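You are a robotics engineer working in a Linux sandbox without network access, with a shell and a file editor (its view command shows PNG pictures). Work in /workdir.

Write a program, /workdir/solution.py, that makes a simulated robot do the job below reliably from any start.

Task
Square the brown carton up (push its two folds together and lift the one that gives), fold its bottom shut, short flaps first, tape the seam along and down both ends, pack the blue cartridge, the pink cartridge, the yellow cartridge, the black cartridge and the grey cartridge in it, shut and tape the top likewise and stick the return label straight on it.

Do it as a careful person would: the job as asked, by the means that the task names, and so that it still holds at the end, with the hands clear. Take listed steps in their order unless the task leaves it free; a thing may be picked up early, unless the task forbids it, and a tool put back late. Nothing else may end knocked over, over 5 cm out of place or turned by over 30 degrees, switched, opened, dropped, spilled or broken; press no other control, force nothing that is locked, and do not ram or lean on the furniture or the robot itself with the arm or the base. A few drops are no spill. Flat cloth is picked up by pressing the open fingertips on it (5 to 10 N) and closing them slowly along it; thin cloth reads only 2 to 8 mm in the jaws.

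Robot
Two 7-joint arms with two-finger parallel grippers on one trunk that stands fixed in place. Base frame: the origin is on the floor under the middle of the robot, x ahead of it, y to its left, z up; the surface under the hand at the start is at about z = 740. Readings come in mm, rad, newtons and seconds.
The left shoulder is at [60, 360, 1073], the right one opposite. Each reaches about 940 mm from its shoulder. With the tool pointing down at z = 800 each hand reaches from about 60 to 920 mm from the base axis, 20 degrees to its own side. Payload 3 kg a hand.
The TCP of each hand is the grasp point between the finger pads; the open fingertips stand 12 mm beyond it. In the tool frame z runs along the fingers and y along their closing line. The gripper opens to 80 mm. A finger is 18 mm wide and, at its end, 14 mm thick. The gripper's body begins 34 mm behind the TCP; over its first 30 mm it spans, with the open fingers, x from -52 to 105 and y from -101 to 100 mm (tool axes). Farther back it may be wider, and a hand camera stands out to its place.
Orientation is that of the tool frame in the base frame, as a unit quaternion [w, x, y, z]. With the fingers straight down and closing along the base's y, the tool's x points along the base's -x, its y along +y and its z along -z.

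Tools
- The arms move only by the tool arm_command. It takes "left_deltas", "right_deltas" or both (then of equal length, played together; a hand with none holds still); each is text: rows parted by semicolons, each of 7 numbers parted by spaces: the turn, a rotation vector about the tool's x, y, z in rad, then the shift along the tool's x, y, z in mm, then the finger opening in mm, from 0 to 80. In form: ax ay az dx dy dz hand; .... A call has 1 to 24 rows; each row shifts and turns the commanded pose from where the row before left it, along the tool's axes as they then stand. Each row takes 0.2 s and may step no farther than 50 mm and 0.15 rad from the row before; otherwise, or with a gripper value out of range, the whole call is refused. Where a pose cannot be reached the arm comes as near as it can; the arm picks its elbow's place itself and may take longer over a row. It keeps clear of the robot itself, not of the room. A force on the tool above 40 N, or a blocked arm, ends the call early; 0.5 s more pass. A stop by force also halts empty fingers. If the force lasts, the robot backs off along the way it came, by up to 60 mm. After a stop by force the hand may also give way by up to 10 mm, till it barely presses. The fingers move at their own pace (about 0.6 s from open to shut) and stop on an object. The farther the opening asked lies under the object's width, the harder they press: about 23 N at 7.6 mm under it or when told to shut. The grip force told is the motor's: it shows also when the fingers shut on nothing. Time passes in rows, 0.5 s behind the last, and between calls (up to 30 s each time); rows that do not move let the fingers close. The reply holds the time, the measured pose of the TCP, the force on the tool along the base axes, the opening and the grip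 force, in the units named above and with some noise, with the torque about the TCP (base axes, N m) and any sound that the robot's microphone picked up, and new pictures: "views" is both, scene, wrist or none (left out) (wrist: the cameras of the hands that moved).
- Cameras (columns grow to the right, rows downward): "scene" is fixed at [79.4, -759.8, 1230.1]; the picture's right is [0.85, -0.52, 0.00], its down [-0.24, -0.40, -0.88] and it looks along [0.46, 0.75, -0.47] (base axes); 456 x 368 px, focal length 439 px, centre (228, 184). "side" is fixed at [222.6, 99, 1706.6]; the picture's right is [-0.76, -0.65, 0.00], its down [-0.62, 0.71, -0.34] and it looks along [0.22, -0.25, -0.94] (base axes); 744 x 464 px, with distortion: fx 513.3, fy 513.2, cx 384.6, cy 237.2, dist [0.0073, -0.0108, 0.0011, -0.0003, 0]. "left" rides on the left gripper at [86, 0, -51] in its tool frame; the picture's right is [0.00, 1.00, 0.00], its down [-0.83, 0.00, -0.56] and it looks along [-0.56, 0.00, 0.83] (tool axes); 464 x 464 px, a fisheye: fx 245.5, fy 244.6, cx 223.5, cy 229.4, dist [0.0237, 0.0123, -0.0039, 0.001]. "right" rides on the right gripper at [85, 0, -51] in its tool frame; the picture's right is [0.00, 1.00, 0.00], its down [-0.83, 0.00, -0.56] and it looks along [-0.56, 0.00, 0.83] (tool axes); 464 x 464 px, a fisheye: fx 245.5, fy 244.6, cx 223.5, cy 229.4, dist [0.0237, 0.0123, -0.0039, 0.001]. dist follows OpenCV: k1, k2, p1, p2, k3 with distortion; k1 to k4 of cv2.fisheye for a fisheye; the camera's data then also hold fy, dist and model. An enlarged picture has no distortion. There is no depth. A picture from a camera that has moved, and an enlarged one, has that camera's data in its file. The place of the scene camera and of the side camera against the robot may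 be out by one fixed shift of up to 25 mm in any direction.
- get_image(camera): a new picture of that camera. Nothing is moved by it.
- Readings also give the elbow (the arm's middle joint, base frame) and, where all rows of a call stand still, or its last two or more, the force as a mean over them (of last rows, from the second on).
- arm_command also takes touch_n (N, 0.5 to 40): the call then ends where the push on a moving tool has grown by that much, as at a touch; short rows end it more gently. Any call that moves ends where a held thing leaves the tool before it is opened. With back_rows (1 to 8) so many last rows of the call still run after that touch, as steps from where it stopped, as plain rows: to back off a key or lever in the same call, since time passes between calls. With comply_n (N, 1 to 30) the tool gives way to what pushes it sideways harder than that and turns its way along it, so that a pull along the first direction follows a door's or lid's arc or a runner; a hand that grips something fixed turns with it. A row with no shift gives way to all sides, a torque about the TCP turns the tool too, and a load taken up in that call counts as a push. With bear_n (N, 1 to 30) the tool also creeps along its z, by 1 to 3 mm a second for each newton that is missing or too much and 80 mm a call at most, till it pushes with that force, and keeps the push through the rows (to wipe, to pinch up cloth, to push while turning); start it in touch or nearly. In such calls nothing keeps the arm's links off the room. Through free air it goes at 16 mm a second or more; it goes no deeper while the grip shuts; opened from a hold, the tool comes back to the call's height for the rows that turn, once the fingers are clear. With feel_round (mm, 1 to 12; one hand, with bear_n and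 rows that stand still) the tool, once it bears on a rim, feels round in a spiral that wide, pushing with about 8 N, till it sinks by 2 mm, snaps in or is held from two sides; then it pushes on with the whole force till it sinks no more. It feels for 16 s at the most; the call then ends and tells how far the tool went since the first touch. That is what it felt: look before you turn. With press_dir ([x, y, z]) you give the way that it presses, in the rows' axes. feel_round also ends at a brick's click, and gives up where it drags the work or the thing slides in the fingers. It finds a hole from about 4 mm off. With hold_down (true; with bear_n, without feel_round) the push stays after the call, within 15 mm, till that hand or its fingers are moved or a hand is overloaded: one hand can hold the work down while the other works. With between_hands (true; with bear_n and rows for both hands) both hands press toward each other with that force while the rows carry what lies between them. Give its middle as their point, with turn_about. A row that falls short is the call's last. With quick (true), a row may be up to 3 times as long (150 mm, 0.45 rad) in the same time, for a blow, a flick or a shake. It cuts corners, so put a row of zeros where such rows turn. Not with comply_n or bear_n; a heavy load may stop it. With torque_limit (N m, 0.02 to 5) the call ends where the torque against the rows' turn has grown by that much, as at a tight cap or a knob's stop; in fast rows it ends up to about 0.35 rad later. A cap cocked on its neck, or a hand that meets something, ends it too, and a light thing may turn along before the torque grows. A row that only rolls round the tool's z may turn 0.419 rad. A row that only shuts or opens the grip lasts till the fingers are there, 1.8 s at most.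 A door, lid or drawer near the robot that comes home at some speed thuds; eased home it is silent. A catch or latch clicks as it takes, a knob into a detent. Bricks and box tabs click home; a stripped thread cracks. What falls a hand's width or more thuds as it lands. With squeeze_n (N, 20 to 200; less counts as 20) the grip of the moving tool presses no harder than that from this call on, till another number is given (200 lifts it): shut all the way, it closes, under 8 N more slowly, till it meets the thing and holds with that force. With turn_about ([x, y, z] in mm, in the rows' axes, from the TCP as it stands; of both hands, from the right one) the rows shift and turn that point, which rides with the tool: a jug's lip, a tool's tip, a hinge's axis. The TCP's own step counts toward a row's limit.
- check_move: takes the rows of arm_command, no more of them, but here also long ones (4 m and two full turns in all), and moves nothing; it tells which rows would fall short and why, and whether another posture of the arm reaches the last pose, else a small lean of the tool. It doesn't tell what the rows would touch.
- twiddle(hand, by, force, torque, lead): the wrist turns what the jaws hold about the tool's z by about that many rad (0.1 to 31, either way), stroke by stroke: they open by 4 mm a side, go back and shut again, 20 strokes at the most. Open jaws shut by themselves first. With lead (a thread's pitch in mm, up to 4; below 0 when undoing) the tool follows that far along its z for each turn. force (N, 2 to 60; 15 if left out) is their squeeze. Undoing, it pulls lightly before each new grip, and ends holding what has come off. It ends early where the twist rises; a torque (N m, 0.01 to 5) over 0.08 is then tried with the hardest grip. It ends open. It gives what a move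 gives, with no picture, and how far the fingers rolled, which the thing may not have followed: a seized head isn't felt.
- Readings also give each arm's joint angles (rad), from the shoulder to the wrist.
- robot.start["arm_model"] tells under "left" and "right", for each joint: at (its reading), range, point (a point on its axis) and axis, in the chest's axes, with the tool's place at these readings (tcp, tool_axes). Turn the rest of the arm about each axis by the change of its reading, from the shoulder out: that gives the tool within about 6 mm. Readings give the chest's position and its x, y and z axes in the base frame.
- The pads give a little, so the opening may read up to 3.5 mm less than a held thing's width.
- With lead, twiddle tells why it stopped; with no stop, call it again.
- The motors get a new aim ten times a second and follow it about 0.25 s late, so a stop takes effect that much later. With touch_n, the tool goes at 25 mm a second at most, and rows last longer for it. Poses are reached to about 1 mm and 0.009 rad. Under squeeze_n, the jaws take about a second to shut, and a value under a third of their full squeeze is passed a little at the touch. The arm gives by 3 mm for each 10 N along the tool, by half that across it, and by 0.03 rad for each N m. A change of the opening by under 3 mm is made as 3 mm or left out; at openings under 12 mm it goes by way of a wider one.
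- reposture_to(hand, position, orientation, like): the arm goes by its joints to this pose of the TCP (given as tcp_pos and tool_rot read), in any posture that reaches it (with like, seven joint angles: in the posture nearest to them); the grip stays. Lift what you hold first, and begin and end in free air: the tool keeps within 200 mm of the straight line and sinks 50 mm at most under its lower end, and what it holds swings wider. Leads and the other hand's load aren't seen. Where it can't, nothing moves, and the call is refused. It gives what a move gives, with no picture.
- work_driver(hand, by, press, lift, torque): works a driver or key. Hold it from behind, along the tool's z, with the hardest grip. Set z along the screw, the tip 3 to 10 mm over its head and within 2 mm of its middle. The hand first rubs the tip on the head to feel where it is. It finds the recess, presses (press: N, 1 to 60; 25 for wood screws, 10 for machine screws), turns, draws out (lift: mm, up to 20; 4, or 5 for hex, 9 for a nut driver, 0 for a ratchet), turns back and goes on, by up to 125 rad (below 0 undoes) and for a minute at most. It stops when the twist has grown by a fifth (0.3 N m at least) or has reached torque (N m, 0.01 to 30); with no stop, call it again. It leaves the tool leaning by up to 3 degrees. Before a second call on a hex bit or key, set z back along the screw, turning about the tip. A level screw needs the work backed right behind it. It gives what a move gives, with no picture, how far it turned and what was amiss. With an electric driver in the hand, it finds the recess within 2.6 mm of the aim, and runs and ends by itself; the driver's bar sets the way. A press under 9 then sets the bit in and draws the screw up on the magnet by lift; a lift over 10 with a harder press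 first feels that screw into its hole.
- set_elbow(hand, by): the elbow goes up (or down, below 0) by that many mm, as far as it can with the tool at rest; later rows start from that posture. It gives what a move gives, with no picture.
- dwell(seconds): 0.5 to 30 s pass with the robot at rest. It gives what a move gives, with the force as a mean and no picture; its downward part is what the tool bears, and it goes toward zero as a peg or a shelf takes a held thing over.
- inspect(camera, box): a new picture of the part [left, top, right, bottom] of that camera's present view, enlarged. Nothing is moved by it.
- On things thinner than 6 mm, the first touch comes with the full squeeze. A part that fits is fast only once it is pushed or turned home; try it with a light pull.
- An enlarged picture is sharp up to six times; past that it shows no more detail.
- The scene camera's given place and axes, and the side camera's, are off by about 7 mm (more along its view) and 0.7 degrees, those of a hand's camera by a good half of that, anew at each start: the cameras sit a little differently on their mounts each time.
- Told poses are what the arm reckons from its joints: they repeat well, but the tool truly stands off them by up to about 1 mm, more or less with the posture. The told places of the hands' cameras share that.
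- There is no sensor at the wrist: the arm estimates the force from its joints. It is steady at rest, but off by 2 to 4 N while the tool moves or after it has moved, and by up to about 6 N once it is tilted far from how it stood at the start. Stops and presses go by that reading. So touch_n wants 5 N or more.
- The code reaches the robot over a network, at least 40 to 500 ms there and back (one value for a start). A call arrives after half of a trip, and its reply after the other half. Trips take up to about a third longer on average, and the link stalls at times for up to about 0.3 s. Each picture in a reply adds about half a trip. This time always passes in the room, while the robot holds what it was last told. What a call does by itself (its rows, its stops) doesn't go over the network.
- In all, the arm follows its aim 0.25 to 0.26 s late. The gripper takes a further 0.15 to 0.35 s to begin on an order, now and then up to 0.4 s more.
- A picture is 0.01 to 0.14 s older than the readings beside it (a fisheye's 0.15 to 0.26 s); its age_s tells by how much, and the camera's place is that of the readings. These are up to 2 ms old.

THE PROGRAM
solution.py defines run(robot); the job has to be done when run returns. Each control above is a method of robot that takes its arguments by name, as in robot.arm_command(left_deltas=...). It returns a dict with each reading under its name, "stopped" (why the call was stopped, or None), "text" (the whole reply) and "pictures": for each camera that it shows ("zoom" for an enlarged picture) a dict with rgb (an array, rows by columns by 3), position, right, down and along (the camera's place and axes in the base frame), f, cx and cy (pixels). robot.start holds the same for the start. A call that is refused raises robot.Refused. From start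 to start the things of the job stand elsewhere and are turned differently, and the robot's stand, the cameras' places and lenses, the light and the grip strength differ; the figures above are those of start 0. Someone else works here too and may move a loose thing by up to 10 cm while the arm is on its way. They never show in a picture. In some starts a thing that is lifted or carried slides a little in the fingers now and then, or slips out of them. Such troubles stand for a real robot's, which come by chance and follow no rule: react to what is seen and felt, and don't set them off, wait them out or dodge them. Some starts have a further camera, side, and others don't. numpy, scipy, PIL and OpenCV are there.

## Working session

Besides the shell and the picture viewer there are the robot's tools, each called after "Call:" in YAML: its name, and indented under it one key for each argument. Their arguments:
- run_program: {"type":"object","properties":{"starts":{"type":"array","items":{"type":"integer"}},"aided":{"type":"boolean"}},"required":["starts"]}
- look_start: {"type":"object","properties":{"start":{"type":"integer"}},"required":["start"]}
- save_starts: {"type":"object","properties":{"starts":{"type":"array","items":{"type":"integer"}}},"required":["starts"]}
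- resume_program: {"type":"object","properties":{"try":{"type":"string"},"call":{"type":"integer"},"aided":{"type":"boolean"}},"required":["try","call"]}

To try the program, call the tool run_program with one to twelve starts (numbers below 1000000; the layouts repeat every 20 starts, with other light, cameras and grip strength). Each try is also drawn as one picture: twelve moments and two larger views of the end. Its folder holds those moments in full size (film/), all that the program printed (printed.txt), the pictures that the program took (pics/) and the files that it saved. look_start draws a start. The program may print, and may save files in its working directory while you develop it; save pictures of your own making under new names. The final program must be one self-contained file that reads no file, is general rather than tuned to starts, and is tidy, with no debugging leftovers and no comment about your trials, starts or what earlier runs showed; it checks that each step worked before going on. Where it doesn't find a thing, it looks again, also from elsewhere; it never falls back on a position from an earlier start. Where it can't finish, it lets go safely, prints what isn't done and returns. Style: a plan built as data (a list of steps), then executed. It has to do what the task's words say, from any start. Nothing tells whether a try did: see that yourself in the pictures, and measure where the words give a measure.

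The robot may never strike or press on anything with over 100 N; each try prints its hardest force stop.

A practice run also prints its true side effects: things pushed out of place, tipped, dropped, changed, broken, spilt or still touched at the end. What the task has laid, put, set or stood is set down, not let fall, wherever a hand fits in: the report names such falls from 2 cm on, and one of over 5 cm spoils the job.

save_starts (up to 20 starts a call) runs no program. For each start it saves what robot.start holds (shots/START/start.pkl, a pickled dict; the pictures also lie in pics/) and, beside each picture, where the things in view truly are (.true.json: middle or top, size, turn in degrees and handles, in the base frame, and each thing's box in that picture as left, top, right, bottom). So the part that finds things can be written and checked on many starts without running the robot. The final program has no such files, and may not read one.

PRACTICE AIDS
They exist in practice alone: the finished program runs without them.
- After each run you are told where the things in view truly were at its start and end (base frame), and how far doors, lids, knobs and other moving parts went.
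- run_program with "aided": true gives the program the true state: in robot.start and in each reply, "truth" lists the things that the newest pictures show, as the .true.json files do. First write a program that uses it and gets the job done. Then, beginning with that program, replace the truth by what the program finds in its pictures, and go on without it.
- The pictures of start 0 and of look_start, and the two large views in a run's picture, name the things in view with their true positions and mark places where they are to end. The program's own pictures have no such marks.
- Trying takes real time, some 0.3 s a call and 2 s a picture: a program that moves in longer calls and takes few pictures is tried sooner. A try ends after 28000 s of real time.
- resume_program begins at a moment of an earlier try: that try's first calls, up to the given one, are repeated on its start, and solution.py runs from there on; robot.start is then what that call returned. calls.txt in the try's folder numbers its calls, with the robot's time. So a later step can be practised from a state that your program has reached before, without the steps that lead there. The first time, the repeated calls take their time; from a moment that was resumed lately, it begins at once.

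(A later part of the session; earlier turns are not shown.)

```bash
cd /workdir; cat src/c_eyes.py
```

```text
# ------------------------------------------------------------------ pictures

OPEN_TIPS = np.array([[3.8, -42.9, 0.0], [3.8, 42.9, 0.0]])    # their middles in the tool frame


class View:
    """A picture of a hand's fisheye camera, with the camera's mounting error and colour cast taken out."""

    def __init__(self, picture, opening=80, mount=np.zeros(6), white=np.ones(3)):
        self.picture, self.opening = picture, opening
        self.rgb = picture['rgb'].astype(np.float32) / np.float32(white)
        self.focal = np.array([picture['f'], picture.get('fy', picture['f'])])
        self.centre = np.array([picture['cx'], picture['cy']])
        self.told = np.column_stack([picture['right'], picture['down'], picture['along']])
        self.remount(mount)

    def remount(self, mount):
        self.p = self.picture['position'] + self.told @ mount[:3]
        self.R = self.told @ Rotation.from_rotvec(np.radians(mount[3:])).as_matrix()

    def bent(self, angle):
        return angle * np.polyval([*self.picture['dist'][::-1], 1], angle ** 2)

    def pixels(self, points):
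        local = (points - self.p) @ self.R
        radius = np.linalg.norm(local[..., :2], axis=-1, keepdims=True) + 1e-9
        return self.centre + self.focal * local[..., :2] / radius * self.bent(np.arctan2(radius, local[..., 2:]))

    def directions(self, pixels):
        """Lines of sight in the camera's own axes."""
        offset = (pixels - self.centre) / self.focal
        radius = np.linalg.norm(offset, axis=1, keepdims=True) + 1e-9
        angles = np.linspace(0, 1.5, 300)
        angle = np.interp(radius, self.bent(angles), angles)
        return np.c_[offset / radius * np.sin(angle), np.cos(angle)]

    def clear(self, pixels):
        """Which pixels show the room, not the rim of the lens or the fingers."""
        across, down = np.moveaxis((pixels - self.centre) / self.focal, -1, 0)
        inside = (pixels > 1).all(-1) & (pixels < np.array(self.rgb.shape[1::-1]) - 2).all(-1)
        between = (np.abs(across) < self.opening / 200 - 0.14) & (down < 0.55)
        return inside & (np.hypot(across, down) < 1.04) & (between | (down < 0.25))

    def sample(self, points):
        pixels = self.pixels(points).astype(np.float32)
        return cv2.remap(self.rgb, pixels, None, cv2.INTER_LINEAR), self.clear(pixels)

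    def features(self):
        grey = cv2.resize(cv2.cvtColor(self.picture['rgb'], cv2.COLOR_RGB2GRAY), None, fx=2, fy=2,
                          interpolation=cv2.INTER_CUBIC)
        points, descriptors = cv2.SIFT_create(1500, contrastThreshold=0.02).detectAndCompute(grey, None)
        pixels = np.array([point.pt for point in points]) / 2 - 0.375
        keep = self.clear(pixels)
        return self.directions(pixels[keep]), descriptors[keep]


def soft(value, low, high):
    return np.clip((value - low) / (high - low), 0, 1)


def fingertips(views):
    """Lines of sight to the two open fingertips, which are black in all views of their hand."""
    light = np.max([view.rgb.mean(-1) / np.percentile(view.rgb.mean(-1), 90) for view in views], 0)
    pixels = np.indices(light.shape)[::-1].reshape(2, -1).T
    across, down = ((pixels - views[0].centre) / views[0].focal).T
    weights = [soft(light.ravel(), 0.55, 0.4) * (np.hypot(across - side, down - 0.39) < 0.2) for side in (-0.44, 0.44)]
    return views[0].directions(np.array([weight @ pixels / weight.sum() for weight in weights]))


def find_mounts(views, poses):
    """How each hand's camera really sits: lines of sight to the same spot have to meet.

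    The views of each hand end with one that was taken in the given pose of that hand.
    """
    features = [(view, *view.features()) for hand in HANDS for view in views[hand]]
    pairs = []
    for (first, rays, looks), (second, other_rays, other_looks) in itertools.combinations(features, 2):
        matches = cv2.BFMatcher().knnMatch(looks, other_looks, k=2)
        a, b = np.array([(m.queryIdx, m.trainIdx) for m, n in matches if m.distance < 0.75 * n.distance]
                        + [(0, 0)]).T
        pairs.append((first, second, rays[a], other_rays[b]))
    tips = {hand: fingertips(views[hand]) for hand in HANDS}

    def misses(mounts):
        for hand, mount in zip(HANDS, mounts.reshape(2, 6)):
            for view in views[hand]:
                view.remount(mount)
        errors = []
        for first, second, a, b in pairs:
            base, a, b = unit(second.p - first.p), a @ first.R.T, b @ second.R.T
            errors.append(np.cross(a, b) @ base / np.sqrt(2.01 - (a @ base) ** 2 - (b @ base) ** 2))
        return np.degrees(np.concatenate(errors))

    def errors(mounts):
        spots = misses(mounts)[good] / noise
        own = [np.cross(views[hand][-1].R @ ray, poses[hand].point(tip) - views[hand][-1].p) / 0.18
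               for hand in HANDS for ray, tip in zip(tips[hand], OPEN_TIPS)]
        return np.r_[spots / np.sqrt(1 + np.abs(spots)), np.ravel(own), mounts / spread]

    spread, mounts = np.tile([3, 3, 5, 0.35, 0.35, 0.35], 2), np.zeros(12)
    for noise in (0.5, 0.2, 0.1, 0.08):
        good = np.abs(misses(mounts)) < 4 * noise
        mounts = least_squares(errors, mounts, x_scale=spread).x
    return dict(zip(HANDS, mounts.reshape(2, 6)))


def shares(rgb):
    return np.moveaxis(rgb / (rgb.sum(-1, keepdims=True) + 0.02), -1, 0)


def hue(rgb):
    """Runs from 0 for red to 1 for yellow."""
    r, g, b = shares(rgb)
    return (g - b) / np.maximum(r - b, 0.01)


def brown(rgb):
    r, _, b = shares(rgb)
    return soft(r - b, 0.04, 0.19) * soft(np.abs(hue(rgb) - 0.56), 0.25, 0.15)


def gold(rgb):
    r, g, b = shares(rgb)
    return soft(np.minimum(r, g) - b, 0.02, 0.2)


def green(rgb):
    r, g, b = shares(rgb)
    return soft(g - r, 0.02, 0.11) * soft(g - b, -0.01, 0.01)


def navy(rgb):
    r, _, b = shares(rgb)
    return soft(b - r, 0.02, 0.06) * soft(rgb.mean(-1), 0.55, 0.35)


def white_of(view):
    """The colour of the bare table below a camera."""
    rgb, clear = view.sample(grid(Place(view.p[0] + 40, view.p[1], 0), TABLE, 180, 4))
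    rgb, light = rgb[clear], rgb[clear].sum(1)
    return np.median(rgb[(light > np.percentile(light, 60)) & (np.ptp(rgb, axis=1) < 0.12 * light)], 0)


def grid(place, z, half, mm):
    """Points of a level square about a place; rows run along its u and columns along its w."""
    steps = np.arange(-int(half / mm), int(half / mm) + 1) * mm
    return place.at(z=z) + steps[:, None, None] * place.u + steps[None, :, None] * place.w


class Chart:
    """Where a view shows one colour, cast onto a level plane."""

    def __init__(self, view, colour, place, z, half, mm):
        points = grid(place._replace(yaw=0), z, half, mm)
        rgb, clear = view.sample(points)
        self.view, self.p, self.R, self.corner, self.mm = view, view.p, view.R, points[0, 0], mm
        self.clear = clear.astype(np.float32)
        self.mask = colour(rgb) * self.clear

    def draw(self, solids):
        """The outline that convex solids would have in this chart."""
        canvas = np.zeros(np.multiply(self.mask.shape, 3), np.uint8)
        for corners in solids:
            rays = (corners - self.view.p) @ self.view.R @ self.R.T
            hits = self.p + rays * (self.corner[2] - self.p[2]) / np.minimum(rays[:, 2:], -1)
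            outline = np.int32(((hits - self.corner)[:, 1::-1] / self.mm * 3 + 1) * 16)
            cv2.fillConvexPoly(canvas, cv2.convexHull(outline), 255, shift=4)
        return cv2.resize(canvas, self.mask.shape, interpolation=cv2.INTER_AREA) * self.clear / 255

    def misfit(self, solids, blur):
        stride = max(1, int(blur / self.mm))
        errors = cv2.GaussianBlur(self.draw(solids) - self.mask, None, blur / self.mm)
        return errors[::stride, ::stride].ravel() * stride * self.mm

    def agreement(self, solids):
        """The part of the outline that has the colour inside it and not outside it."""
        drawn, ring = self.draw(solids), np.ones((2 * int(7 / self.mm) + 1,) * 2, np.uint8)
        inner, outer = drawn - cv2.erode(drawn, ring), (cv2.dilate(drawn, ring) - drawn) * self.clear
        return (inner * self.mask).sum() / (inner.sum() + 1) - (outer * self.mask).sum() / (outer.sum() + 1)


def search(charts, shape, centre, yaws):
    """The place near the charts' centre at which a shape covers their colour best."""
    best = -np.inf, centre
    for yaw in yaws:
        score = 0
        for chart in charts:
            drawn = chart.draw(shape(centre._replace(yaw=yaw)))
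            pattern = 2 * drawn - cv2.dilate(drawn, np.ones((2 * int(15 / chart.mm) + 1,) * 2, np.uint8))
            score = score + cv2.filter2D(chart.mask - 0.4 * chart.clear, -1, pattern, borderType=cv2.BORDER_CONSTANT)
        spot = np.unravel_index(score.argmax(), score.shape)
        if score[spot] > best[0]:
            best = score[spot], Place(*(chart.corner[:2] + np.multiply(spot, chart.mm)), yaw)
    return best[1]


def fit(charts, shape, guess, spread, blurs=(12, 6, 3, 1.5)):
    """Adjust the numbers that describe a shape till its outlines match the charts."""
    guess, spread = np.array(guess, float), np.array(spread, float)

    def errors(values, blur):
        solids = shape(values)
        return np.concatenate([chart.misfit(solids, blur) for chart in charts] + [(values - guess) / spread])

    values = guess
    for blur in blurs:
        for _ in range(4):
            steps = np.diag(np.minimum(spread / 3, max(1, blur / 3)))
            slopes = np.array([(errors(values + step, blur) - errors(values - step, blur)) / (2 * step.max())
                               for step in steps])
            change = -np.linalg.solve(slopes @ slopes.T, slopes @ errors(values, blur))
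            values = values + change / max(1, np.abs(change).max() / (3 * blur))
            if np.abs(change).max() < blur / 8:
                break
    return values


def rectangles(view, centre, reach, size, z, mm, yaws, chip=False):
    """Level rectangles of a size that have an edge on every side, as (contrast, place), the clearest first."""
    length, width = np.int32(np.round(np.divide(size, 2 * mm)))
    step, found = max(1, round(2 / mm)), []
    for yaw in yaws:
        points = grid(centre._replace(yaw=yaw), z, reach + size[0] / 2 + 5, mm)
        rgb, clear = view.sample(points)
        image, cues = np.log(rgb + 0.05), []
        for axis, half, other in ((0, length, width), (1, width, length)):
            jump = (np.roll(image, step, axis) - np.roll(image, -step, axis)) * clear[..., None]
            along = 2 * int(other * 0.85) + 1
            edge = np.linalg.norm(cv2.blur(jump, (along, step | 1) if axis == 0 else (step | 1, along)), axis=-1)
            cues += [np.roll(edge, half, axis), np.roll(edge, -half, axis)]
        score = len(cues) / sum(1 / (cue + 0.01) for cue in cues)
        if chip:
            golden, offset = cv2.GaussianBlur(gold(rgb), None, 3 / mm), round(CHIP / mm)
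            score *= np.maximum(np.roll(golden, offset, 0), np.roll(golden, -offset, 0)) + 0.1
        score *= np.linalg.norm(points - centre.at(z=z), axis=-1) <= reach
        peaks = (score == cv2.dilate(score, np.ones((2 * width + 1,) * 2, np.uint8))) & (score > 0.1)
        found += [(value, Place(*point[:2], yaw)) for value, point in zip(score[peaks], points[peaks])]
    distinct = []
    for contrast, place in sorted(found, reverse=True):
        if all(place.distance(other) > size[1] * 0.9 for _, other in distinct):
            distinct.append((contrast, place))
    return distinct


def colour_of(view, place, z, size):
    """The usual colour within a level rectangle, and how much it varies apart from an even sheen."""
    u, w = np.meshgrid(*(np.linspace(-0.36, 0.36, 11) * extent for extent in size))
    rgb = view.sample(place.at(z=z) + u[..., None] * place.u + w[..., None] * place.w)[0]
    light = np.log(rgb + 0.2)
    return np.median(rgb, (0, 1)), np.percentile(np.abs(light - np.median(light, 0)).max(-1), 70)


def colour_name(rgb):
    r, g, b = shares(rgb)
    if max(r, g, b) - min(r, g, b) < 0.12:
        return 'grey' if rgb.mean() > 0.45 else 'black'
    if b > g > r and b - r > 0.2:
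        return 'blue'
    if r > b > g:
        return 'pink'
    return 'yellow' if g - b > 0.2 and r - g < 0.12 else None


def cartridges(view, centre, reach, mm, yaws):
    """The cartridges that stand about a place, by their colour."""
    found = {}
    for _, place in rectangles(view, centre, reach, CARTRIDGE[:2], CARTRIDGE_TOP, mm, yaws, chip=True):
        colour, variation = colour_of(view, place, CARTRIDGE_TOP, CARTRIDGE[:2])
        if variation < 0.11:
            found.setdefault(colour_name(colour), place)
    return found


def table_edge(view, near):
    """The place on the table's front edge that is level with a place on it."""
    best = None
    for yaw in range(-12, 13):
        points = grid(Place(near.x - 200, near.y, yaw), TABLE, 400, 3)
        rgb, clear = view.sample(points)
        light = np.log(rgb.sum(-1) + 0.05)
        rise = np.percentile((np.roll(light, -2, 0) - np.roll(light, 2, 0)) * clear, 40, axis=1)
        middle = points[:, len(points) // 2]
        rise *= (middle[:, 0] > 150) & (middle[:, 0] < near.x - 80)
        edges = np.flatnonzero((rise > 0.1) & (rise >= np.roll(rise, 1)) & (rise >= np.roll(rise, -1)))
        for row in edges[-1:]:
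            option = round(middle[row, 0] / 30) + rise[row], Place(*middle[row, :2], yaw)
            best = max(best or option, option)
    require(best, "the table's edge is not to be seen")
    return best[1]


# ------------------------------------------------------------------ shapes of the things

def solid(origin, *edges):
    """The corners of a block that three edges span."""
    return origin + np.array(list(itertools.product((0, 1), repeat=3))) @ np.array(edges)


def block(place, length, width, low, high):
    return solid(place.at(-length / 2, -width / 2, low), place.u * length, place.w * width, Z * (high - low))


class Carton(namedtuple('Carton', 'place rim shear near right far left')):
    """The carton with the angle between its walls and the inward angles of its upper flaps.

    It stands with the creases of those flaps at the height rim, or, with no rim, lies with its front wall at place.
    """

    @property
    def middle(self):
        return self.place if self.rim else self.place.shifted(WIDTH / 2 * cos(self.shear))

    def centred(self, middle):
        return self._replace(place=middle if self.rim else middle.shifted(-WIDTH / 2 * cos(self.shear)))

    def with_flaps(self, short=None, long=None):
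        ends = {} if short is None else {'left': short, 'right': short}
        sides = {} if long is None else {'near': long, 'far': long}
        return self._replace(**ends, **sides)

    def numbers(self):
        return [*self.place, *self[2:7 if self.rim else 3]]

    def with_numbers(self, numbers):
        return Carton(Place(*numbers[:3]), self.rim, *numbers[3:], *self[len(numbers) - 1:])

    def shape(self):
        u = self.place.u
        across, up = (self.place.w, Z) if self.rim else (Z, self.place.w)
        slant = WIDTH * (u * cos(self.shear) + across * sin(self.shear))
        corner = self.place.at(z=self.rim - DEPTH / 2) - slant / 2 if self.rim else self.place.at(z=TABLE + CARD)
        corner = corner - u * LENGTH / 2
        solids = [solid(np.r_[corner[:2], TABLE], u * LENGTH, slant, Z)] if self.rim else []     # the shade within
        lower = 90 if self.rim == RIM_UPRIGHT else 0
        for edge, upper, drop in zip((u * LENGTH, slant, -u * LENGTH, -slant), self[3:], (0, SHORT_DROP) * 2):
            along = unit(edge)
            inward = across * (along @ u) - u * (along @ across)
            solids.append(solid(corner - up * (DEPTH / 2 - drop), edge, -inward * CARD, up * (DEPTH - 2 * drop)))
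            for end, angle in ((up, upper), (-up, lower)):
                solids.append(solid(corner + end * (DEPTH / 2 - drop) + along * 4, edge - along * 8,
                                    FLAP * (end * cos(angle) + inward * sin(angle)),
                                    CARD * (end * sin(angle) - inward * cos(angle))))
            corner = corner + edge
        return solids


def gun_shape(gun):
    hub = [gun.at(122 + 36.3 * cos(angle), 26.5 + 36.3 * sin(angle), TABLE + 54) for angle in range(0, 360, 15)]
    return [block(gun.shifted(-1.3, -0.4), 128, 21, TABLE + 18, TABLE + 43), np.array(hub)]


def feeder_shape(feeder):
    return [block(feeder, 120, 118, TABLE, LABEL_HEIGHT - 3)]


# ------------------------------------------------------------------ finding the things

def match_carton(views, guesses, spot):
    """How well the best of the guessed states of the carton can be made to fit the views, and that fit."""
    results = []
    for guess in guesses:
        level = guess.rim - 30 if guess.rim else TABLE + 8 + WIDTH / 2 * sin(guess.shear)
        coarse, fine = ([Chart(view, brown, spot, level, 340, mm) for view in views] for mm in (5, 2))
        carton = guess.centred(search(coarse, lambda middle: guess.centred(middle).shape(),
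                                      spot, guess.place.yaw + np.arange(-48, 49, 8)))
        spread = [50, 50, 20] + [6] * (len(carton.numbers()) - 3)
        for charts, blurs in ((coarse, (15, 7)), (fine, (3, 1.5))):
            carton = carton.with_numbers(fit(charts, lambda numbers: guess.with_numbers(numbers).shape(),
                                             carton.numbers(), spread, blurs))
        results.append((np.mean([chart.agreement(carton.shape()) for chart in fine]), carton))
    return max(results, key=lambda result: result[0])


def rough_place(views, colour, shape, centre, z, reach, yaws):
    return search([Chart(view, colour, centre, z, reach, 4) for view in views], shape, centre, yaws)


def match_gun(view, spot):
    gun = rough_place([view], green, gun_shape, spot, TABLE + 44, 320, range(-180, 180, 8))
    chart = Chart(view, green, gun.shifted(50), TABLE + 44, 170, 1)
    gun = Place(*fit([chart], lambda numbers: gun_shape(Place(*numbers)), gun, [50, 50, 20]))
    return gun if chart.agreement(gun_shape(gun)) > 0.6 else None


def gun_droop(view, hand):
    """How far the gun has turned between the fingers: its butt then nears the camera and looks wider."""
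    width = 0.1
    for side in (-1, 1):
        points = np.array([[hand.point((x, side * y, -13)) for y in np.arange(0.1, 30, 0.2)] for x in (66, 70, 74)])
        r, g, _ = shares(view.sample(points)[0])
        width += np.minimum.accumulate(soft(g - r, 0.04, 0.12), 1).sum(1).mean() * 0.2
    return np.degrees(np.arctan2(40 * (1 - HANDLE / width), 70))


def match_cartridge(colour, view, spot):
    place = cartridges(view, spot, 150, 1.5, range(-180, 0, 6)).get(colour)
    return place and cartridges(view, place, 8, 0.75, place.yaw + np.arange(-6, 6.1, 1.5)).get(colour)


def match_label(view, spot, z=LABEL_HEIGHT):
    for reach, mm, swings in ((120, 2, np.arange(-45, 46, 3)), (6, 0.5, np.arange(-3, 3.1, 0.5))):
        found = [place for _, place in rectangles(view, spot, reach, LABEL, z, mm, spot.yaw + swings)
                 if colour_name(colour_of(view, place, z, LABEL)[0]) == 'grey']
        if not found:
            return None
        spot = found[0]
    return spot


def contents(views, box):
    """The area in the middle of the open carton that is not bare card, in square cm."""
    points = grid(box, TABLE + 30, 60, 2)
    return np.mean([(brown(view.sample(points)[0]) < 0.5).sum() for view in views]) * 0.04


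def tape_contrasts(views, box, rim):
    """How well the tape stands out from the card beside it, stretch by stretch of the seam and the end walls."""
    stretches = {'the seam at %d mm' % u: (box.at(u, 0, rim + CARD / 2), box.u, views.values())
                 for u in range(-99, 100, 18)}
    for hand, side in SIDE.items():
        for depth in (14, 32):
            spot = box.at(side * (LENGTH / 2 + CARD), 0, rim + CARD - depth)
            stretches['the %s end %d mm down' % (hand, depth)] = spot, Z, [views[hand]]
    across = np.arange(-50, 51, 2)
    strip, card = (np.abs(across) > 5) & (np.abs(across) < 19), np.abs(across) > 31
    contrasts = {}
    for name, (spot, along, seeing) in stretches.items():
        points = spot + np.linspace(-2, 2, 5)[:, None, None] * along + across[None, :, None] * box.w
        lights = [np.log(view.sample(points)[0].mean(0) + 0.05) for view in seeing]
        contrasts[name] = max(np.linalg.norm(np.median(light[strip], 0) - np.median(light[card], 0))
                              for light in lights)
    return contrasts


# ------------------------------------------------------------------ looking

def looking(place, back, height, dip=10):
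    """An open hand whose camera looks along a place's yaw from behind and above it, and dip degrees over it."""
    tilt = np.degrees(np.arctan2(back, height)) + dip - CAMERA_TILT
    return pose_with(CAMERA, place.at(-back, 0, TABLE + height), leaning(-place.u, tilt, -place.u), 80)


def surroundings(place, step):
    """Where to look for a thing that is no longer at its place."""
    return [place] + [Place(place.x + x * step, place.y + y * step, place.yaw)
                      for x, y in ((0, -1), (0, 1), (1, 0), (-1, 0))]


class Eyes:
    """Finds the things with the hands' cameras."""

    def __init__(self, robot, arms):
        self.robot, self.arms = robot, arms
        self.mounts = {hand: np.zeros(6) for hand in HANDS}
        self.whites = {hand: np.ones(3) for hand in HANDS}
        self.views = {}

    def view(self, hand):
        picture = self.robot.get_image(camera=hand)['pictures'][hand]
        return View(picture, self.arms.width(hand), self.mounts[hand], self.whites[hand])

    def look(self, **poses):
        self.arms.bring(**{hand: [pose] for hand, pose in poses.items()})
        self.arms.move(**{hand: self.arms.within_reach(hand, pose) for hand, pose in poses.items()}, slack=60)
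        return {hand: self.view(hand) for hand in poses}

    def survey(self):
        """Look over the table from four sides, and learn from that how the cameras sit and see."""
        self.mounts = {hand: np.zeros(6) for hand in HANDS}
        self.whites = {hand: np.ones(3) for hand in HANDS}
        rounds = [self.look(left=looking(Place(600, 100, yaw), back, height, 0),
                            right=looking(Place(600, -300, yaw), back, height, 0))
                  for yaw, back, height in ((50, 280, 450), (0, 280, 500), (-50, 280, 450), (0, 20, 480))]
        views = {hand: [pair[hand] for pair in rounds] for hand in HANDS}
        self.mounts = find_mounts(views, {hand: self.arms.pose(hand) for hand in HANDS})
        self.whites = {hand: white_of(views[hand][-1]) for hand in HANDS}
        return {hand: [View(view.picture, 80, self.mounts[hand], self.whites[hand]) for view in views[hand]]
                for hand in HANDS}

    def from_side(self, hand, spot):
        """A look across a spot from the hand's own side, as steep as the arm can reach."""
        for more in range(0, 300, 30):
            pose = looking(spot._replace(yaw=90 * SIDE[hand] - 15), 230 + more, 510 - more / 3)
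            if self.arms.within_reach(hand, pose) is pose:
                break
        return pose

    def carton(self, guesses):
        """The carton, seen from its left and its right, in the one of the guessed states that fits best."""
        spots = surroundings(guesses[0].middle, 120)
        for _ in range(6):
            spot = spots.pop(0)
            self.views = self.look(**{hand: self.from_side(hand, spot) for hand in HANDS})
            agreement, carton = match_carton(self.views.values(), guesses, spot)
            if agreement > 0.45 and carton.middle.distance(spot) < 45:
                return carton
            if agreement > 0.3 and carton.middle.distance(spot) >= 45:
                spots.insert(0, carton.middle)
            if not spots:
                break
        raise Trouble('the carton is not to be seen as it should be')

    def find(self, name, hand, guess, pose_for, match):
        """Hover over a thing till it is seen where it was expected; look round for it if it is gone."""
        spots = surroundings(guess, 100)
        for _ in range(8):
            require(spots, 'the %s is not to be seen' % name)
            spot = spots.pop(0)
            self.views = self.look(**{hand: pose_for(spot)})
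            place = match(self.views[hand], spot)
            if place and place.near(spot, 15, 10):
                return place
            if place:
                spots.insert(0, place)
        raise Trouble('the %s does not stay in its place' % name)
```

```bash
cd /workdir; cat mock.py; cat off.py; cat src/z_dev.py; cat build.py; cat x1.py; cat lg.sh
```

```text
"""kinematic dry run: python3 mock.py 0 3 5"""
import sys,os,time
os.environ['OMP_NUM_THREADS']='1'
import off,pickle,numpy as np
from off import spheres,gap,own,K,ARM
from o2 import HP,boxdist
from sv import survey
exec(''.join(open('/workdir/src/%s.py'%n).read()+'\n' for n in('a_base','b_arms','c_eyes','d_poses','e_job','f_run')))
np.set_printoptions(precision=2,suppress=True,linewidth=200)
JOB0=sum(open('/workdir/src/%s.py'%n).read().count('\n')+1 for n in('a_base','b_arms','c_eyes','d_poses'))
def layout(s):
    f='/workdir/v/layout%d.pkl'%s
    if not os.path.exists(f):
        P,poses,th=survey(s); M=pickle.load(open('/workdir/mounts.pkl','rb')); W=white_of(View(P['v2']['right'])); V=[View(P[v]['right'],80,M[s]['right'],W) for v in('v0','v1','v2','v3')]
        c=th['brown carton']; F=Place(*c['centre'][:2],c['yaw']).shifted(75)
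        g=rough_place(V,green,gun_shape,Place(550,-600,0),784,350,range(-180,180,8))
        pickle.dump((th,tuple(g),tuple(table_edge(V[2],F))),open(f,'wb'))
    return pickle.load(open(f,'rb'))
GUNPTS=np.array([(-61,0,30,14),(0,0,30,14),(60,0,30,14),(223,-32,29,22),(180,-10,29,22)]+[(120+27*cos(a),24+27*sin(a),29,25) for a in range(0,360,60)],float)
class Mock:
    class Refused(Exception): pass
    def __init__(s,n):
        s.th,g,e=layout(n); s.gun,s.edge=Place(*g),Place(*e); s.q={h:np.array(ARM[h]['at'],float) for h in HANDS}; s.g={h:80 for h in HANDS}; s.notes={}; s.step=''; s.t=0; s.job=None
        s.cmd={h:s.fk(h) for h in HANDS}; s.start=dict(s.read(),arm_model=ARM); s.start['chest position']=[0,0,1073.]
        l=s.th.get('carton leaflet'); s.leaf=Place(*l['centre'][:2],l['yaw']+90) if l else Place(s.edge.x+510,-250,0)
        s.P=lambda n,dy=0:Place(*s.th[n]['centre'][:2],s.th[n]['yaw']+dy); s.left=list(COLOURS)
    def fk(s,h): p,R,_,_=K[h].forward(s.q[h][None]); return Pose(p[0],R[0],0)
    def read(s):
        r={'stopped':None}
        for h in HANDS:
            p=s.fk(h); w=s.g[h] or {'stand_up':3,'pack':23,'stick_label':0.3}.get(s.step.split(':')[-1],22)
            r.update({h+'_tcp_pos':p.p,h+'_tool_rot':np.roll(Rotation.from_matrix(p.R).as_quat(),1),h+'_grip_width':w,h+'_wrist_force':np.array([0,0,11.*(h=='right' and 'tape' in s.step and (p.p[2]-s.job.carton.rim)<186+p.R[2,2]*0)]),h+'_joint angles':s.q[h]})
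        return r
    def note(s,k,v,limit):
        if v<limit:
            if os.environ.get('DBG')==k: print(s.step,k,round(v),s.q['left'],s.q['right'],s.fk('left').p,s.fk('right').p)
            if k[:5] in('short','limit','carto'):
                import traceback; k+='@%d'%[f.lineno-JOB0 for f in traceback.extract_stack() if f.name==s.step.split(':')[1]][0]
            d=s.notes.setdefault(s.step,{}); d[k]=min(d.get(k,1e9),round(v))
    def check(s,hands):
        s.note('gap',gap(s.q['left'],s.q['right']),30)
        for h in hands:
            p=s.fk(h); P=HP@p.R.T+p.p; S=spheres(h,s.q[h]); s.note('own'+h[0],own(h,s.q[h]),20)
            F=np.array([p.point(np.array([x,y*(s.g[h]/2+14),12.])) for x in(-9,9) for y in(-1,1)])
            B=np.r_[np.c_[P,np.zeros(len(P))],S[9:-6]]
            s.note('table'+h[0],(B[:,2]-B[:,3]).min()-740,8)
            if h=='right' and s.job.put_back==s.job.lay_gun_down:
                G=(GUNPTS[:,:3]-GUN_GRASP.p)@GUN_GRASP.R@p.R.T+p.p; B=np.r_[B,np.c_[G,GUNPTS[:,3]]]
                s.note('butt',np.hypot(*(G[0]-K[h].points[0])[:2])-130,10)
                if 'return' in s.step or not isinstance(hands,dict): s.note('gun-box',boxdist(G,s.job.carton.place,(113,78),s.job.carton.rim+66)-25,20)
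                L=spheres('left',s.q['left']); s.note('gun-left',(np.linalg.norm(G[:,None]-L[None,:,:3],axis=2)-L[None,:,3]-GUNPTS[:,3,None]).min(),15)
            elif 'gun' not in s.step:
                A=np.r_[B,np.c_[F,np.zeros(4)]]; d=A[:,:3]-s.gun.at(120,24); s.note('gun'+h[0],min((np.hypot(np.maximum(np.hypot(d[:,0],d[:,1])-52,0),np.maximum(d[:,2]-794,0))-A[:,3]).min(),boxdist(A[:,:3],s.gun,(62,10),784)),8)
            d=B[:,:3]-s.leaf.at(z=873); n=-s.leaf.u*0.81+Z*0.59; up=s.leaf.u*0.59+Z*0.81
            s.note('leaf'+h[0],(np.linalg.norm([np.maximum(d@n,0),np.maximum(abs(d@s.leaf.w)-210,0),np.maximum(d@up-165,0)],axis=0)-B[:,3]).min(),25)
            if 'pack' in s.step and p.p[1]>s.job.carton.place.y+130:
                c=s.job.carton.place; d=B[:,:3]-c.at(-113,0,830); s.note('carton'+h[0],(np.linalg.norm([d@c.u,np.maximum(abs(d@c.w)-78,0),np.maximum(abs(d[:,2])-88,0)],axis=0)-B[:,3]).min(),18)
            A=np.r_[P,F] if 'label' not in s.step else P
            s.note('feeder'+h[0],boxdist(A,s.P('label feeder'),(60,59),815),6)
            A=np.r_[P,F] if 'pack' not in s.step else P
            s.note('cartr'+h[0],min([boxdist(A,s.P(c+' cartridge'),(44,12),784) for c in s.left]+[99]),6)
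    def arm_command(s,views=None,touch_n=None,**k):
        rows={h:[[float(v) for v in r.split()] for r in k[h+'_deltas'].split(';')] for h in HANDS if h+'_deltas' in k}
        for i in range(len(list(rows.values())[0])):
            s.t+=0.2
            for h in rows:
                r=rows[h][i]; c=s.cmd[h]; assert np.linalg.norm(r[:3])<0.15 and np.linalg.norm(r[3:6])<50
                s.cmd[h]=c=Pose(c.p+c.R@r[3:6],c.R@Rotation.from_rotvec(r[:3]).as_matrix(),0); s.g[h]=r[6]
                s.q[h]=K[h].solve(c,s.q[h][None],5)[0][0]; f=s.fk(h)
                if np.linalg.norm(f.p-c.p)>1: s.q[h]=K[h].solve(c,s.q[h][None],12)[0][0]; f=s.fk(h)
                s.note('short'+h[0],-np.linalg.norm(f.p-c.p),-2); m=np.r_[s.q[h]-K[h].low,K[h].high-s.q[h]]; s.note('limit'+h[0]+'%+d'%((m.argmin()%7+1)*(m.argmin()//7*2-1)),100*m.min(),6)
            if i%2==0: s.check(rows)
            if touch_n==6 and i==3: return dict(s.read(),stopped='as much as was asked')
        s.t+=0.7; return s.read()
    def reposture_to(s,hand,position,orientation,like):
        pose=Pose(np.array(position),Rotation.from_quat(np.roll(orientation,-1)).as_matrix(),0); q,c=K[hand].solve(pose,np.array([like]),4); qs=np.linspace(s.q[hand],q[0],12)
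        p=K[hand].forward(qs)[0]; d=p[-1]-p[0]; t=np.clip((p-p[0])@d/(d@d+1e-9),0,1); dev=np.linalg.norm(p-p[0]-t[:,None]*d,axis=1).max(); sink=min(p[0,2],p[-1,2])-p[:,2].min()
        g=[gap(x,s.q['right']) if hand=='left' else gap(s.q['left'],x) for x in qs]
        why='reach' if np.linalg.norm(p[-1]-pose.p)>2 else 'dev' if dev>200 else 'sink' if sink>50 else 'gap' if min(g[1:])<min(55,g[0]) else None
        if why: d=s.notes.setdefault(s.step,{}); k='no%s_%s'%(hand[0],why); d[k]=d.get(k,0)+1; raise s.Refused(why)
        for x in qs: s.q[hand]=x; s.check([hand])
        s.cmd[hand]=pose; s.t+=2.7; return s.read()
    def dwell(s,seconds): s.t+=seconds; return s.read()
def dry(n,first=0,last=99):
    r=Mock(n); G=globals(); job=r.job=Job(r)
    Eyes.view=lambda s,h:None
    def mc(views,guesses,spot):
        c=guesses[0]; P=np.concatenate(c.shape()); d=P-r.gun.at(120,24)
        r.note('box-gun',min((np.hypot(np.maximum(np.hypot(d[:,0],d[:,1])-52,0),np.maximum(d[:,2]-794,0))).min(),boxdist(P,r.gun,(62,10),784)),10)
        r.note('box-tray',boxdist(P,Place(*np.mean([r.P(k+' cartridge') for k in COLOURS],0)),(57,150),784),5); r.note('box-edge',P[P[:,2]<748,0].min()-r.edge.x,0)
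        return 0.8,c
    G.update(match_carton=mc,match_gun=lambda v,s:r.gun,contents=lambda *a:20.*(5-len(r.left)),tape_contrasts=lambda *a:{},gun_droop=lambda *a:float(os.environ.get('DROOP',1)),
      match_cartridge=lambda c,v,s:(c in r.left and r.left.remove(c),r.P(c+' cartridge').shifted(-2))[1],match_label=lambda v,s,z=815:r.P('return label',90) if z==815 else s,
      find_mounts=lambda *a:job.eyes.mounts,white_of=lambda v:1,table_edge=lambda *a:r.edge,cartridges=lambda *a:{c:r.P(c+' cartridge') for c in COLOURS},
      rough_place=lambda v,c,*a:r.P('brown carton').shifted(75) if c is brown else r.P('label feeder',90),View=lambda *a:None)
    Eyes.view=lambda s,h:type('V',(),{'picture':0})
    out=''
    for i,st in enumerate(PLAN[:last+1]):
        r.step='%d:%s'%(i,st.action.__name__)
        try: st.action(job,*st.arguments)
        except Trouble as e: out='FAIL %s %s'%(r.step,e); break
    print(n,'edge %d spot %d %d gap %d t%d'%(r.edge.x,*job.spot[:2],job.left_limit-job.right_limit,r.t),out,'\n    '+' | '.join(k.split(':')[0]+' '+' '.join('%s=%d'%x for x in v.items()) for k,v in ((k,{a:b for a,b in v.items() if not(a.endswith('_gap') and b<3 or a=='gun-left' and b>=15 or a=='tablel' and b>=7 or a=='box-edge' and b>-5)}) for k,v in r.notes.items()) if v),flush=True)
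if __name__=='__main__':
    a=[x for x in sys.argv[1:] if '=' not in x]; o=dict(x.split('=') for x in sys.argv[1:] if '=' in x)
    ns=[int(x) for x in a] or range(20)
    for n in ns: layout(n)
    import multiprocessing as mp
    with mp.Pool(2,maxtasksperchild=1) as p: p.starmap(dry,[(n,0,int(o.get('last',99))) for n in ns],1)
import sys,pickle,numpy as np
src=''.join(open('/workdir/src/%s.py'%n).read() for n in('a_base','b_arms','d_poses'))
exec(src)
from lib0 import ARM
np.set_printoptions(precision=2,suppress=True,linewidth=200)
K={h:Kinematics(ARM[h],np.array([0,0,1073.])) for h in HANDS}
def spheres(h,q):
    p,R,pts,ax=K[h].forward(np.array([q],float)); p,R,pts,ax=p[0],R[0],pts[0],ax[0]
    fore=pts[4]-ax[4]*np.sign(ax[4]@(pts[4]-pts[3]))*384
    chain=[(pts[0]-Z*300,75),(pts[0],75),(pts[2],68),(pts[3],72),(fore,68),((fore+pts[4])/2,62),(pts[4],62),(pts[6],52),(p-100*R[:,2],45)]
    out=[]
    for (a,r),(b,r2) in zip(chain,chain[1:]):
        for t in np.linspace(0,1,max(2,int(np.linalg.norm(b-a)/40))): out.append([*(a+(b-a)*t),r+(r2-r)*t])
    for y in(-75,-37,0,37,75): out.append([*(p+R@[0,y,-65]),28])
    out.append([*(p+R@[85,0,-62]),20])
    return np.array(out)
def gap(ql,qr):
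    a,b=spheres('left',ql),spheres('right',qr)
    d=np.linalg.norm(a[:,None,:3]-b[None,:,:3],axis=2)-a[:,None,3]-b[None,:,3]
    return d.min()
def own(h,q):
    a=spheres(h,q); c=a[:9]; w=a[-12:]
    return (np.linalg.norm(c[:,None,:3]-w[None,:,:3],axis=2)-c[:,None,3]-w[None,:,3]).min()
def track(h,path):
    q,c=K[h].posture(path); qs=[]; q=q[None]
    for p in path: q,_=K[h].solve(p,q,16); qs.append(q[0])
    return qs,c
def pair(paths):
    t={h:track(h,paths[h]) for h in paths}; n=max(len(t[h][0]) for h in t)
    g=min(gap(t['left'][0][min(i,len(t['left'][0])-1)],t['right'][0][min(i,len(t['right'][0])-1)]) for i in range(n)) if len(t)>1 else 999
    return [round(float(t[h][1]),1) for h in t],int(g),int(min(own(h,q) for h in t for q in t[h][0]))
if __name__=='__main__':
    print(gap([1.253, 0.972, -0.017, 0.963, -0.602, 1.557, -0.995],[0.204, 0.778, -0.086, 1.182, 1.344, 2.178, 1.515]))
    from sv import survey
    for s in range(20):
        th=survey(s)[2]; g=th.get('green tape gun'); t=th.get('cartridge tray'); lf=th.get('carton leaflet')
        cs=[th[c+' cartridge'] for c in('blue','pink','yellow','black','grey')]
        yl=min(c['centre'][1] for c in cs)-58
        if g:
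            P=Place(*g['centre'][:2],g['yaw']).shifted(-84.7,-17); yr=max(P.at(120,25)[1]+52,P.at(-61,10)[1],P.at(223,-32)[1]+12)
        else: yr=np.nan
        print(s,'tray',int(yl),'gun',round(yr),'mid',round((yl+yr)/2),'gap',round(yl-yr)) if g else print(s,'tray',yl)


# ---- dev harness
import pickle, base64, traceback, zlib
np.set_printoptions(precision=1, suppress=True, linewidth=200)
LOG = []
class Counting:
    def __init__(s, robot, n): s._r, s.n = robot, n; s.start = dict(robot.start); s.Refused = robot.Refused; s.th = {}; s.peak = {}; s.t = 0
    def __getattr__(s, name):
        f = getattr(s._r, name)
        def g(**k):
            s.n += 1
            try: r = f(**k)
            except s.Refused as e:
                s.n -= 1; print('   refused', s.n, name, k.get('hand'), np.round(k.get('position', 0)), str(e)[:40]); raise
            for p in r.get('pictures', {}).values(): p['n'] = s.n
            s.th.update({t['name'].replace('brown carton ', ''): dict(t, n=s.n) for t in r.get('truth', [])})
            s.t = r.get('time_s', s.t)
            if name in ('arm_command', 'reposture_to'):
                hs = [h for h in HANDS if h + '_deltas' in k or k.get('hand') == h]
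                big = max(np.linalg.norm(r[h + '_wrist_force']) for h in hs)
                if DEV.get('v', 0) > 2:
                    t = {t['name'].replace('brown carton ', ''): t for t in s._r.get_image(camera='scene')['truth']}; s.n += 1
                    print('      T', t.get('brown carton', {}).get('centre'), t.get('brown carton', {}).get('tilt'), [(n[:2], v['now']) for n, v in t.items() if 'wall' in n][:1])
                if DEV.get('v', 0) > 1 or DEV.get('v') and big > 4 or r['stopped'] and 'as much as' not in r['stopped']:
                    print('  ', s.n, *['%s %s F%s g%.1f' % (h[0], np.round(r[h + '_tcp_pos']).astype(int), np.round(r[h + '_wrist_force']).astype(int), r[h + '_grip_width']) for h in hs], (r['stopped'] or '')[:110])
            return r
        return g
    def fresh(s, k=2): return {n: t for n, t in s.th.items() if t['n'] > s.n - k}
def plain(o):
    if isinstance(o, tuple) and hasattr(o, '_fields'): return ('__nt', type(o).__name__, [plain(x) for x in o])
    if isinstance(o, dict): return {k: plain(v) for k, v in o.items()}
    if isinstance(o, (list, tuple)): return type(o)(plain(x) for x in o)
    return o
def rich(o):
    if isinstance(o, tuple) and len(o) == 3 and isinstance(o[0], str) and o[0] == '__nt': return globals()[o[1]](*[rich(x) for x in o[2]])
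    if isinstance(o, dict): return {k: rich(v) for k, v in o.items()}
    if isinstance(o, (list, tuple)): return type(o)(rich(x) for x in o)
    return o
def snapshot(job, robot):
    keep = lambda o: {k: v for k, v in vars(o).items() if k not in ('arms', 'eyes', 'robot', 'views', 'seen', 'put_back')}
    return zlib.compress(pickle.dumps(plain((robot.n, keep(job), keep(job.eyes), job.arms.aim, {k: v for k, v in job.arms.reading.items() if k not in ('pictures', 'text', 'truth', 'arm_model')}, robot.start['arm_model'], job.seen is job.arms.reading))))
def carton_error(c, t):
    if 'brown carton' not in t: return ''
    f = t['brown carton']; P = Place(*f['centre'][:2], c.place.yaw + wrap(f['yaw'] - c.place.yaw, 180))
    now = lambda n: '%.0f' % t[n]['now'] if n in t and 'now' in t[n] else '?'
    if c.rim:
        if 'back wall' not in t: return 'no back wall'
        P = Place(*(np.array(f['centre']) + t['back wall']['centre'])[:2] / 2, P.yaw); k = 'bottom' if c.rim > 880 else 'top'
        flaps = ' '.join(now('%s %s flap' % (n, k)) for n in ('front', 'back', 'left', 'right'))
    else: flaps = ''
    d = c.place.at() - P.at()
    return 'err %.1f %.1f %.1f | wall %s %s' % (d @ P.u, d @ P.w, c.place.yaw - P.yaw, now('left wall'), flaps)
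def spy(robot, job):
    G = globals()
    def wrapped(name, report):
        f = G[name]
        def g(*a):
            r = f(*a); t = robot.fresh(); views = [x for x in a if isinstance(x, View)] or [v for x in a if hasattr(x, '__iter__') and not isinstance(x, str) for v in (x.values() if isinstance(x, dict) else x) if isinstance(v, View)]
            LOG.append(plain((name, [(v.picture['n'], v.opening) for v in views], [x for x in a if isinstance(x, (str, float, Place, list)) and not (isinstance(x, list) and isinstance(x[0], View))], r, t)))
            print('   ', robot.n, report(r, t, *a)); return r
        G[name] = g
    def off(p, t, name, f):
        if not p: return 'NOT FOUND' + (' (%s)' % t[name]['centre'] if name in t else '')
        if name not in t: return '(%.0f %.0f %.0f)' % p
        T = f(Place(*t[name]['centre'][:2], t[name]['yaw'])); d = p.at() - T.at()
        return '(%.0f %.0f %.0f) err %.1f %.1f %.1f' % (*p, d @ T.u, d @ T.w, wrap(p.yaw - T.yaw, 180))
    wrapped('match_carton', lambda r, t, *a: 'carton %.2f (%.0f %.0f %.0f) s%.0f ' % (r[0], *r[1].place, r[1].shear) + ('L%.0f %.0f S%.0f %.0f ' % (r[1].near, r[1].far, r[1].left, r[1].right) if r[1].rim else '') + carton_error(r[1], t))
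    wrapped('match_gun', lambda r, t, *a: 'gun ' + off(r, t, 'green tape gun', lambda p: p.shifted(-84.7, -17)))
    wrapped('match_cartridge', lambda r, t, c, *a: c + ' ' + off(r, t, c + ' cartridge', lambda p: p.shifted(-2)))
    wrapped('match_label', lambda r, t, *a: 'label ' + off(r, t, 'return label', lambda p: p.shifted(yaw=90)))
    wrapped('contents', lambda r, t, *a: 'contents %.0f' % r)
    wrapped('tape_contrasts', lambda r, t, *a: 'tape ' + ' '.join('%.0f' % (v * 10) for v in r.values()))
    def droop(r, t, v, P):
        g = t.get('green tape gun')
        if not g or 'handles' not in g: return 'droop %.1f' % r
        c, h = ((np.array(x) - P.p) @ P.R for x in (g['centre'], g['handles'][0]))
        return 'droop %.1f true %.1f c %s grasp %.1f' % (r, np.degrees((c[2] - h[2]) / 93), c, job.grasp.p[0])
    wrapped('gun_droop', droop)
def run(robot):
    robot = Counting(robot, 0); first = DEV.get('first', 0)
    if DEV.get('state'):
        robot.n, js, es, aim, reading, model, seen = rich(pickle.loads(zlib.decompress(base64.b64decode(DEV['state']))))
        robot.start.update(reading); robot.start['arm_model'] = model; robot.start.setdefault('chest position', [0, 0, 1073.])
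    job = Job(robot); spy(robot, job)
    if DEV.get('state'):
        vars(job).update(js); vars(job.eyes).update(es); job.arms.aim = aim; job.seen = job.arms.reading if seen else None
    class Stop(BaseException): pass
    def logged(i, step):
        def action(job, *a):
            import os
            k = 0
            while os.path.exists('state_%d%s.bin' % (i, 'abcdefghijklmnopqrstuvwxyz'[k - 1] if k else '')): k += 1
            open('state_%d%s.bin' % (i, 'abcdefghijklmnopqrstuvwxyz'[k - 1] if k else ''), 'wb').write(snapshot(job, robot))
            pickle.dump((LOG, job.eyes.mounts, job.eyes.whites), open('log.pkl', 'wb'))
            if i > DEV.get('last', 99): raise Stop
            print('#%d %s @%d t%d' % (i, step.action.__name__, robot.n, robot.t))
            try: step.action(job, *a)
            except (Trouble, robot.Refused) as e:
                print('FAILED', robot.n, [(f.name, f.lineno) for f in traceback.extract_tb(e.__traceback__)][1:3]); DEV['fails'] = DEV.get('fails', []) + [(i, str(e)[:50])]
                if len(DEV['fails']) > DEV.get('f', 4): print(e); raise Stop
                raise
        return step._replace(action=action)
    try: left = carry_out(job, [logged(i, s) for i, s in enumerate(PLAN)], first); print('LEFT', len(left))
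    except Stop: pass
    except Exception: print(traceback.format_exc()[-900:])
    pickle.dump((LOG, job.eyes.mounts, job.eyes.whites), open('log.pkl', 'wb'))
    if 'extra' in globals(): extra(job, robot)
    if DEV.get('quiet', 1): print(' ' * 2000 + '\nEND t%d' % robot.t, DEV.get('fails', ''))

def look_at(robot, cam, p, zoom=5):
    c = robot.start.get('pictures', {}).get(cam) or DEV.setdefault(cam + 'pic', None) or robot.get_image(camera=cam)['pictures'][cam]
    DEV[cam + 'pic'] = c
    d = np.array(p) - c['position']; z = d @ c['along']; u = c['cx'] + c['f'] * (d @ c['right']) / z; v = c['cy'] + c['f'] * (d @ c['down']) / z
    H, W = c['rgb'].shape[:2]; w, h = W / zoom / 2, H / zoom / 2
    u, v = np.clip(u, w + 1, W - w - 1), np.clip(v, h + 1, H - h - 1)
    return robot.inspect(camera=cam, box=[int(u - w), int(v - h), int(u + w), int(v + h)])
#!/usr/bin/env python3
"""build.py [from=RUN:STEP] [last=N] [v=1] [f=maxfails] [quiet=0] [x=extra.py] | final"""
import sys,glob,base64,pickle,zlib
a=dict((x.split('=')+['1'])[:2] for x in sys.argv[1:])
rd=lambda n:open('/workdir/src/'+n+'.py').read()
s=''.join(rd(n).rstrip('\n')+'\n\n\n' for n in['a_base','b_arms','c_eyes','d_poses','e_job'])+rd('f_run').lstrip('\n')
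if 'final' not in a:
    dev={k:int(a[k]) for k in('last','v','f','quiet') if k in a}
    if 'from' in a:
        r,st=a['from'].split(':'); d=sorted(glob.glob('/workdir/runs/'+r+'*'))[0]; b=open(f'{d}/state_{st}.bin','rb').read()
        dev.update(first=int(st.rstrip('abcdefgh')),state=base64.b64encode(b).decode()); print('resume',d.split('/')[-1],pickle.loads(zlib.decompress(b))[0])
    s+='\nDEV=%r\n'%dev+rd('z_dev')+(open(a['x']).read() if 'x' in a else '')
if 'chunk' in a: s=s.replace('len(rows[hand]), 24)','len(rows[hand]), %s)'%a['chunk']).replace('[i:i + 24]','[i:i + %s]'%a['chunk'])
open('/workdir/solution.py','w').write(s); compile(s,'s','exec')
def extra(job, robot):
    arms, carton = job.arms, job.carton
    box, rim, start = carton.place, carton.rim, 32
    job.gun_home = job.gun
    def poses(stations): return [gun_working(box, rim, job.grasp, *s) for s in stations]
    def run(*stations, step, swing=0.14): arms.move(right=poses(stations), step=step, swing=swing, hold=2)
    holding = [holding_down(box, rim, angle) for angle in sweep(start, 90, 8)]
    arms.approach(left=[holding[0].moved(Z * 15), *holding])
    arms.move(left=holding + [holding[-1].moved(Z * -9)], step=4, hold=2)
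    arms.bring(rim + 330, right=poses([(0, 130, 0), (-END - 15, 60, -30), (-END, -35, -30), (-104, 10, 5), (106, 22, 5), (END + 6, 22, 65), (END - 4, -38, 65)]))
    job.gun_sits_well(); job.grasp = job.grasp.moved(-X * 2)
    shutting = [(-104, 12 + FLAP * cos(angle), 5, WIDTH / 2 + 4 - FLAP * sin(angle)) for angle in sweep(start, 82, 8)]
    run((-104, shutting[0][1] + 20, *shutting[0][2:]), step=20)
    run(*shutting, (-104, 10, 5), step=5); run((106, 10, 5), step=8); run((106, 30, 5), (60, 130, 0), step=20)
    for lean, bank in ((-7, 30), (-10, 20), (-16, 20), (-25, 20), (-10, 10), (-10, 0)):
        print('variant', lean, bank)
        run((-END - 15, 90, lean, 0, bank), (-END - 12, -35, lean, 0, bank), step=20)
        run((-END + 7, -35, lean, 0, bank), step=3)
        run((-END + 7, -13, lean, 0, bank), step=3)
        run((-END - 8, -4, lean, 0, bank), (-END - 8, 60, lean, 0, bank), (100, 160, 0), step=15)
        arms.shift(Z * 30, 'left')
        arms.bring(rim + 330, right=[gun_lying(job.gun, job.grasp)])
        v = job.eyes.look(left=looking(box.shifted(yaw=0), 300, rim - TABLE + 190))['left']
        c = list(tape_contrasts({'left': v, 'right': v}, box, rim).values())
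        if min(c[12:14]) > 0.3: break
        arms.approach(left=[holding[-1].moved(Z * 15), holding[-1]])
        arms.move(left=holding[-1].moved(Z * -9), step=4, hold=2)
        arms.bring(rim + 330, right=poses([(0, 130, 0), (-END - 15, 60, -30), (-END, -35, -30), (-104, 10, 5), (106, 22, 5), (END + 6, 22, 65), (END - 4, -38, 65)]))
        job.gun_sits_well()
#!/bin/bash
# lg.sh RUN FROM TO [f]  : log between step headers; f keeps the force lines
f=$(ls -d runs/$1* | head -1)/printed.txt
sed -n "/^#$2 /,/^#$3 /p" $f | sed 's/ g[0-9.]*\( \|$\)/&/g; s/  */ /g; s/\[ /[/g; s/the force on the tool passed its limit at/LIMIT/; s/ (the readings are.*//' | cut -c1-150 | grep -v '^ *$' | if [ -z "$4" ]; then grep -v 'F\[' ; else cat; fi
```

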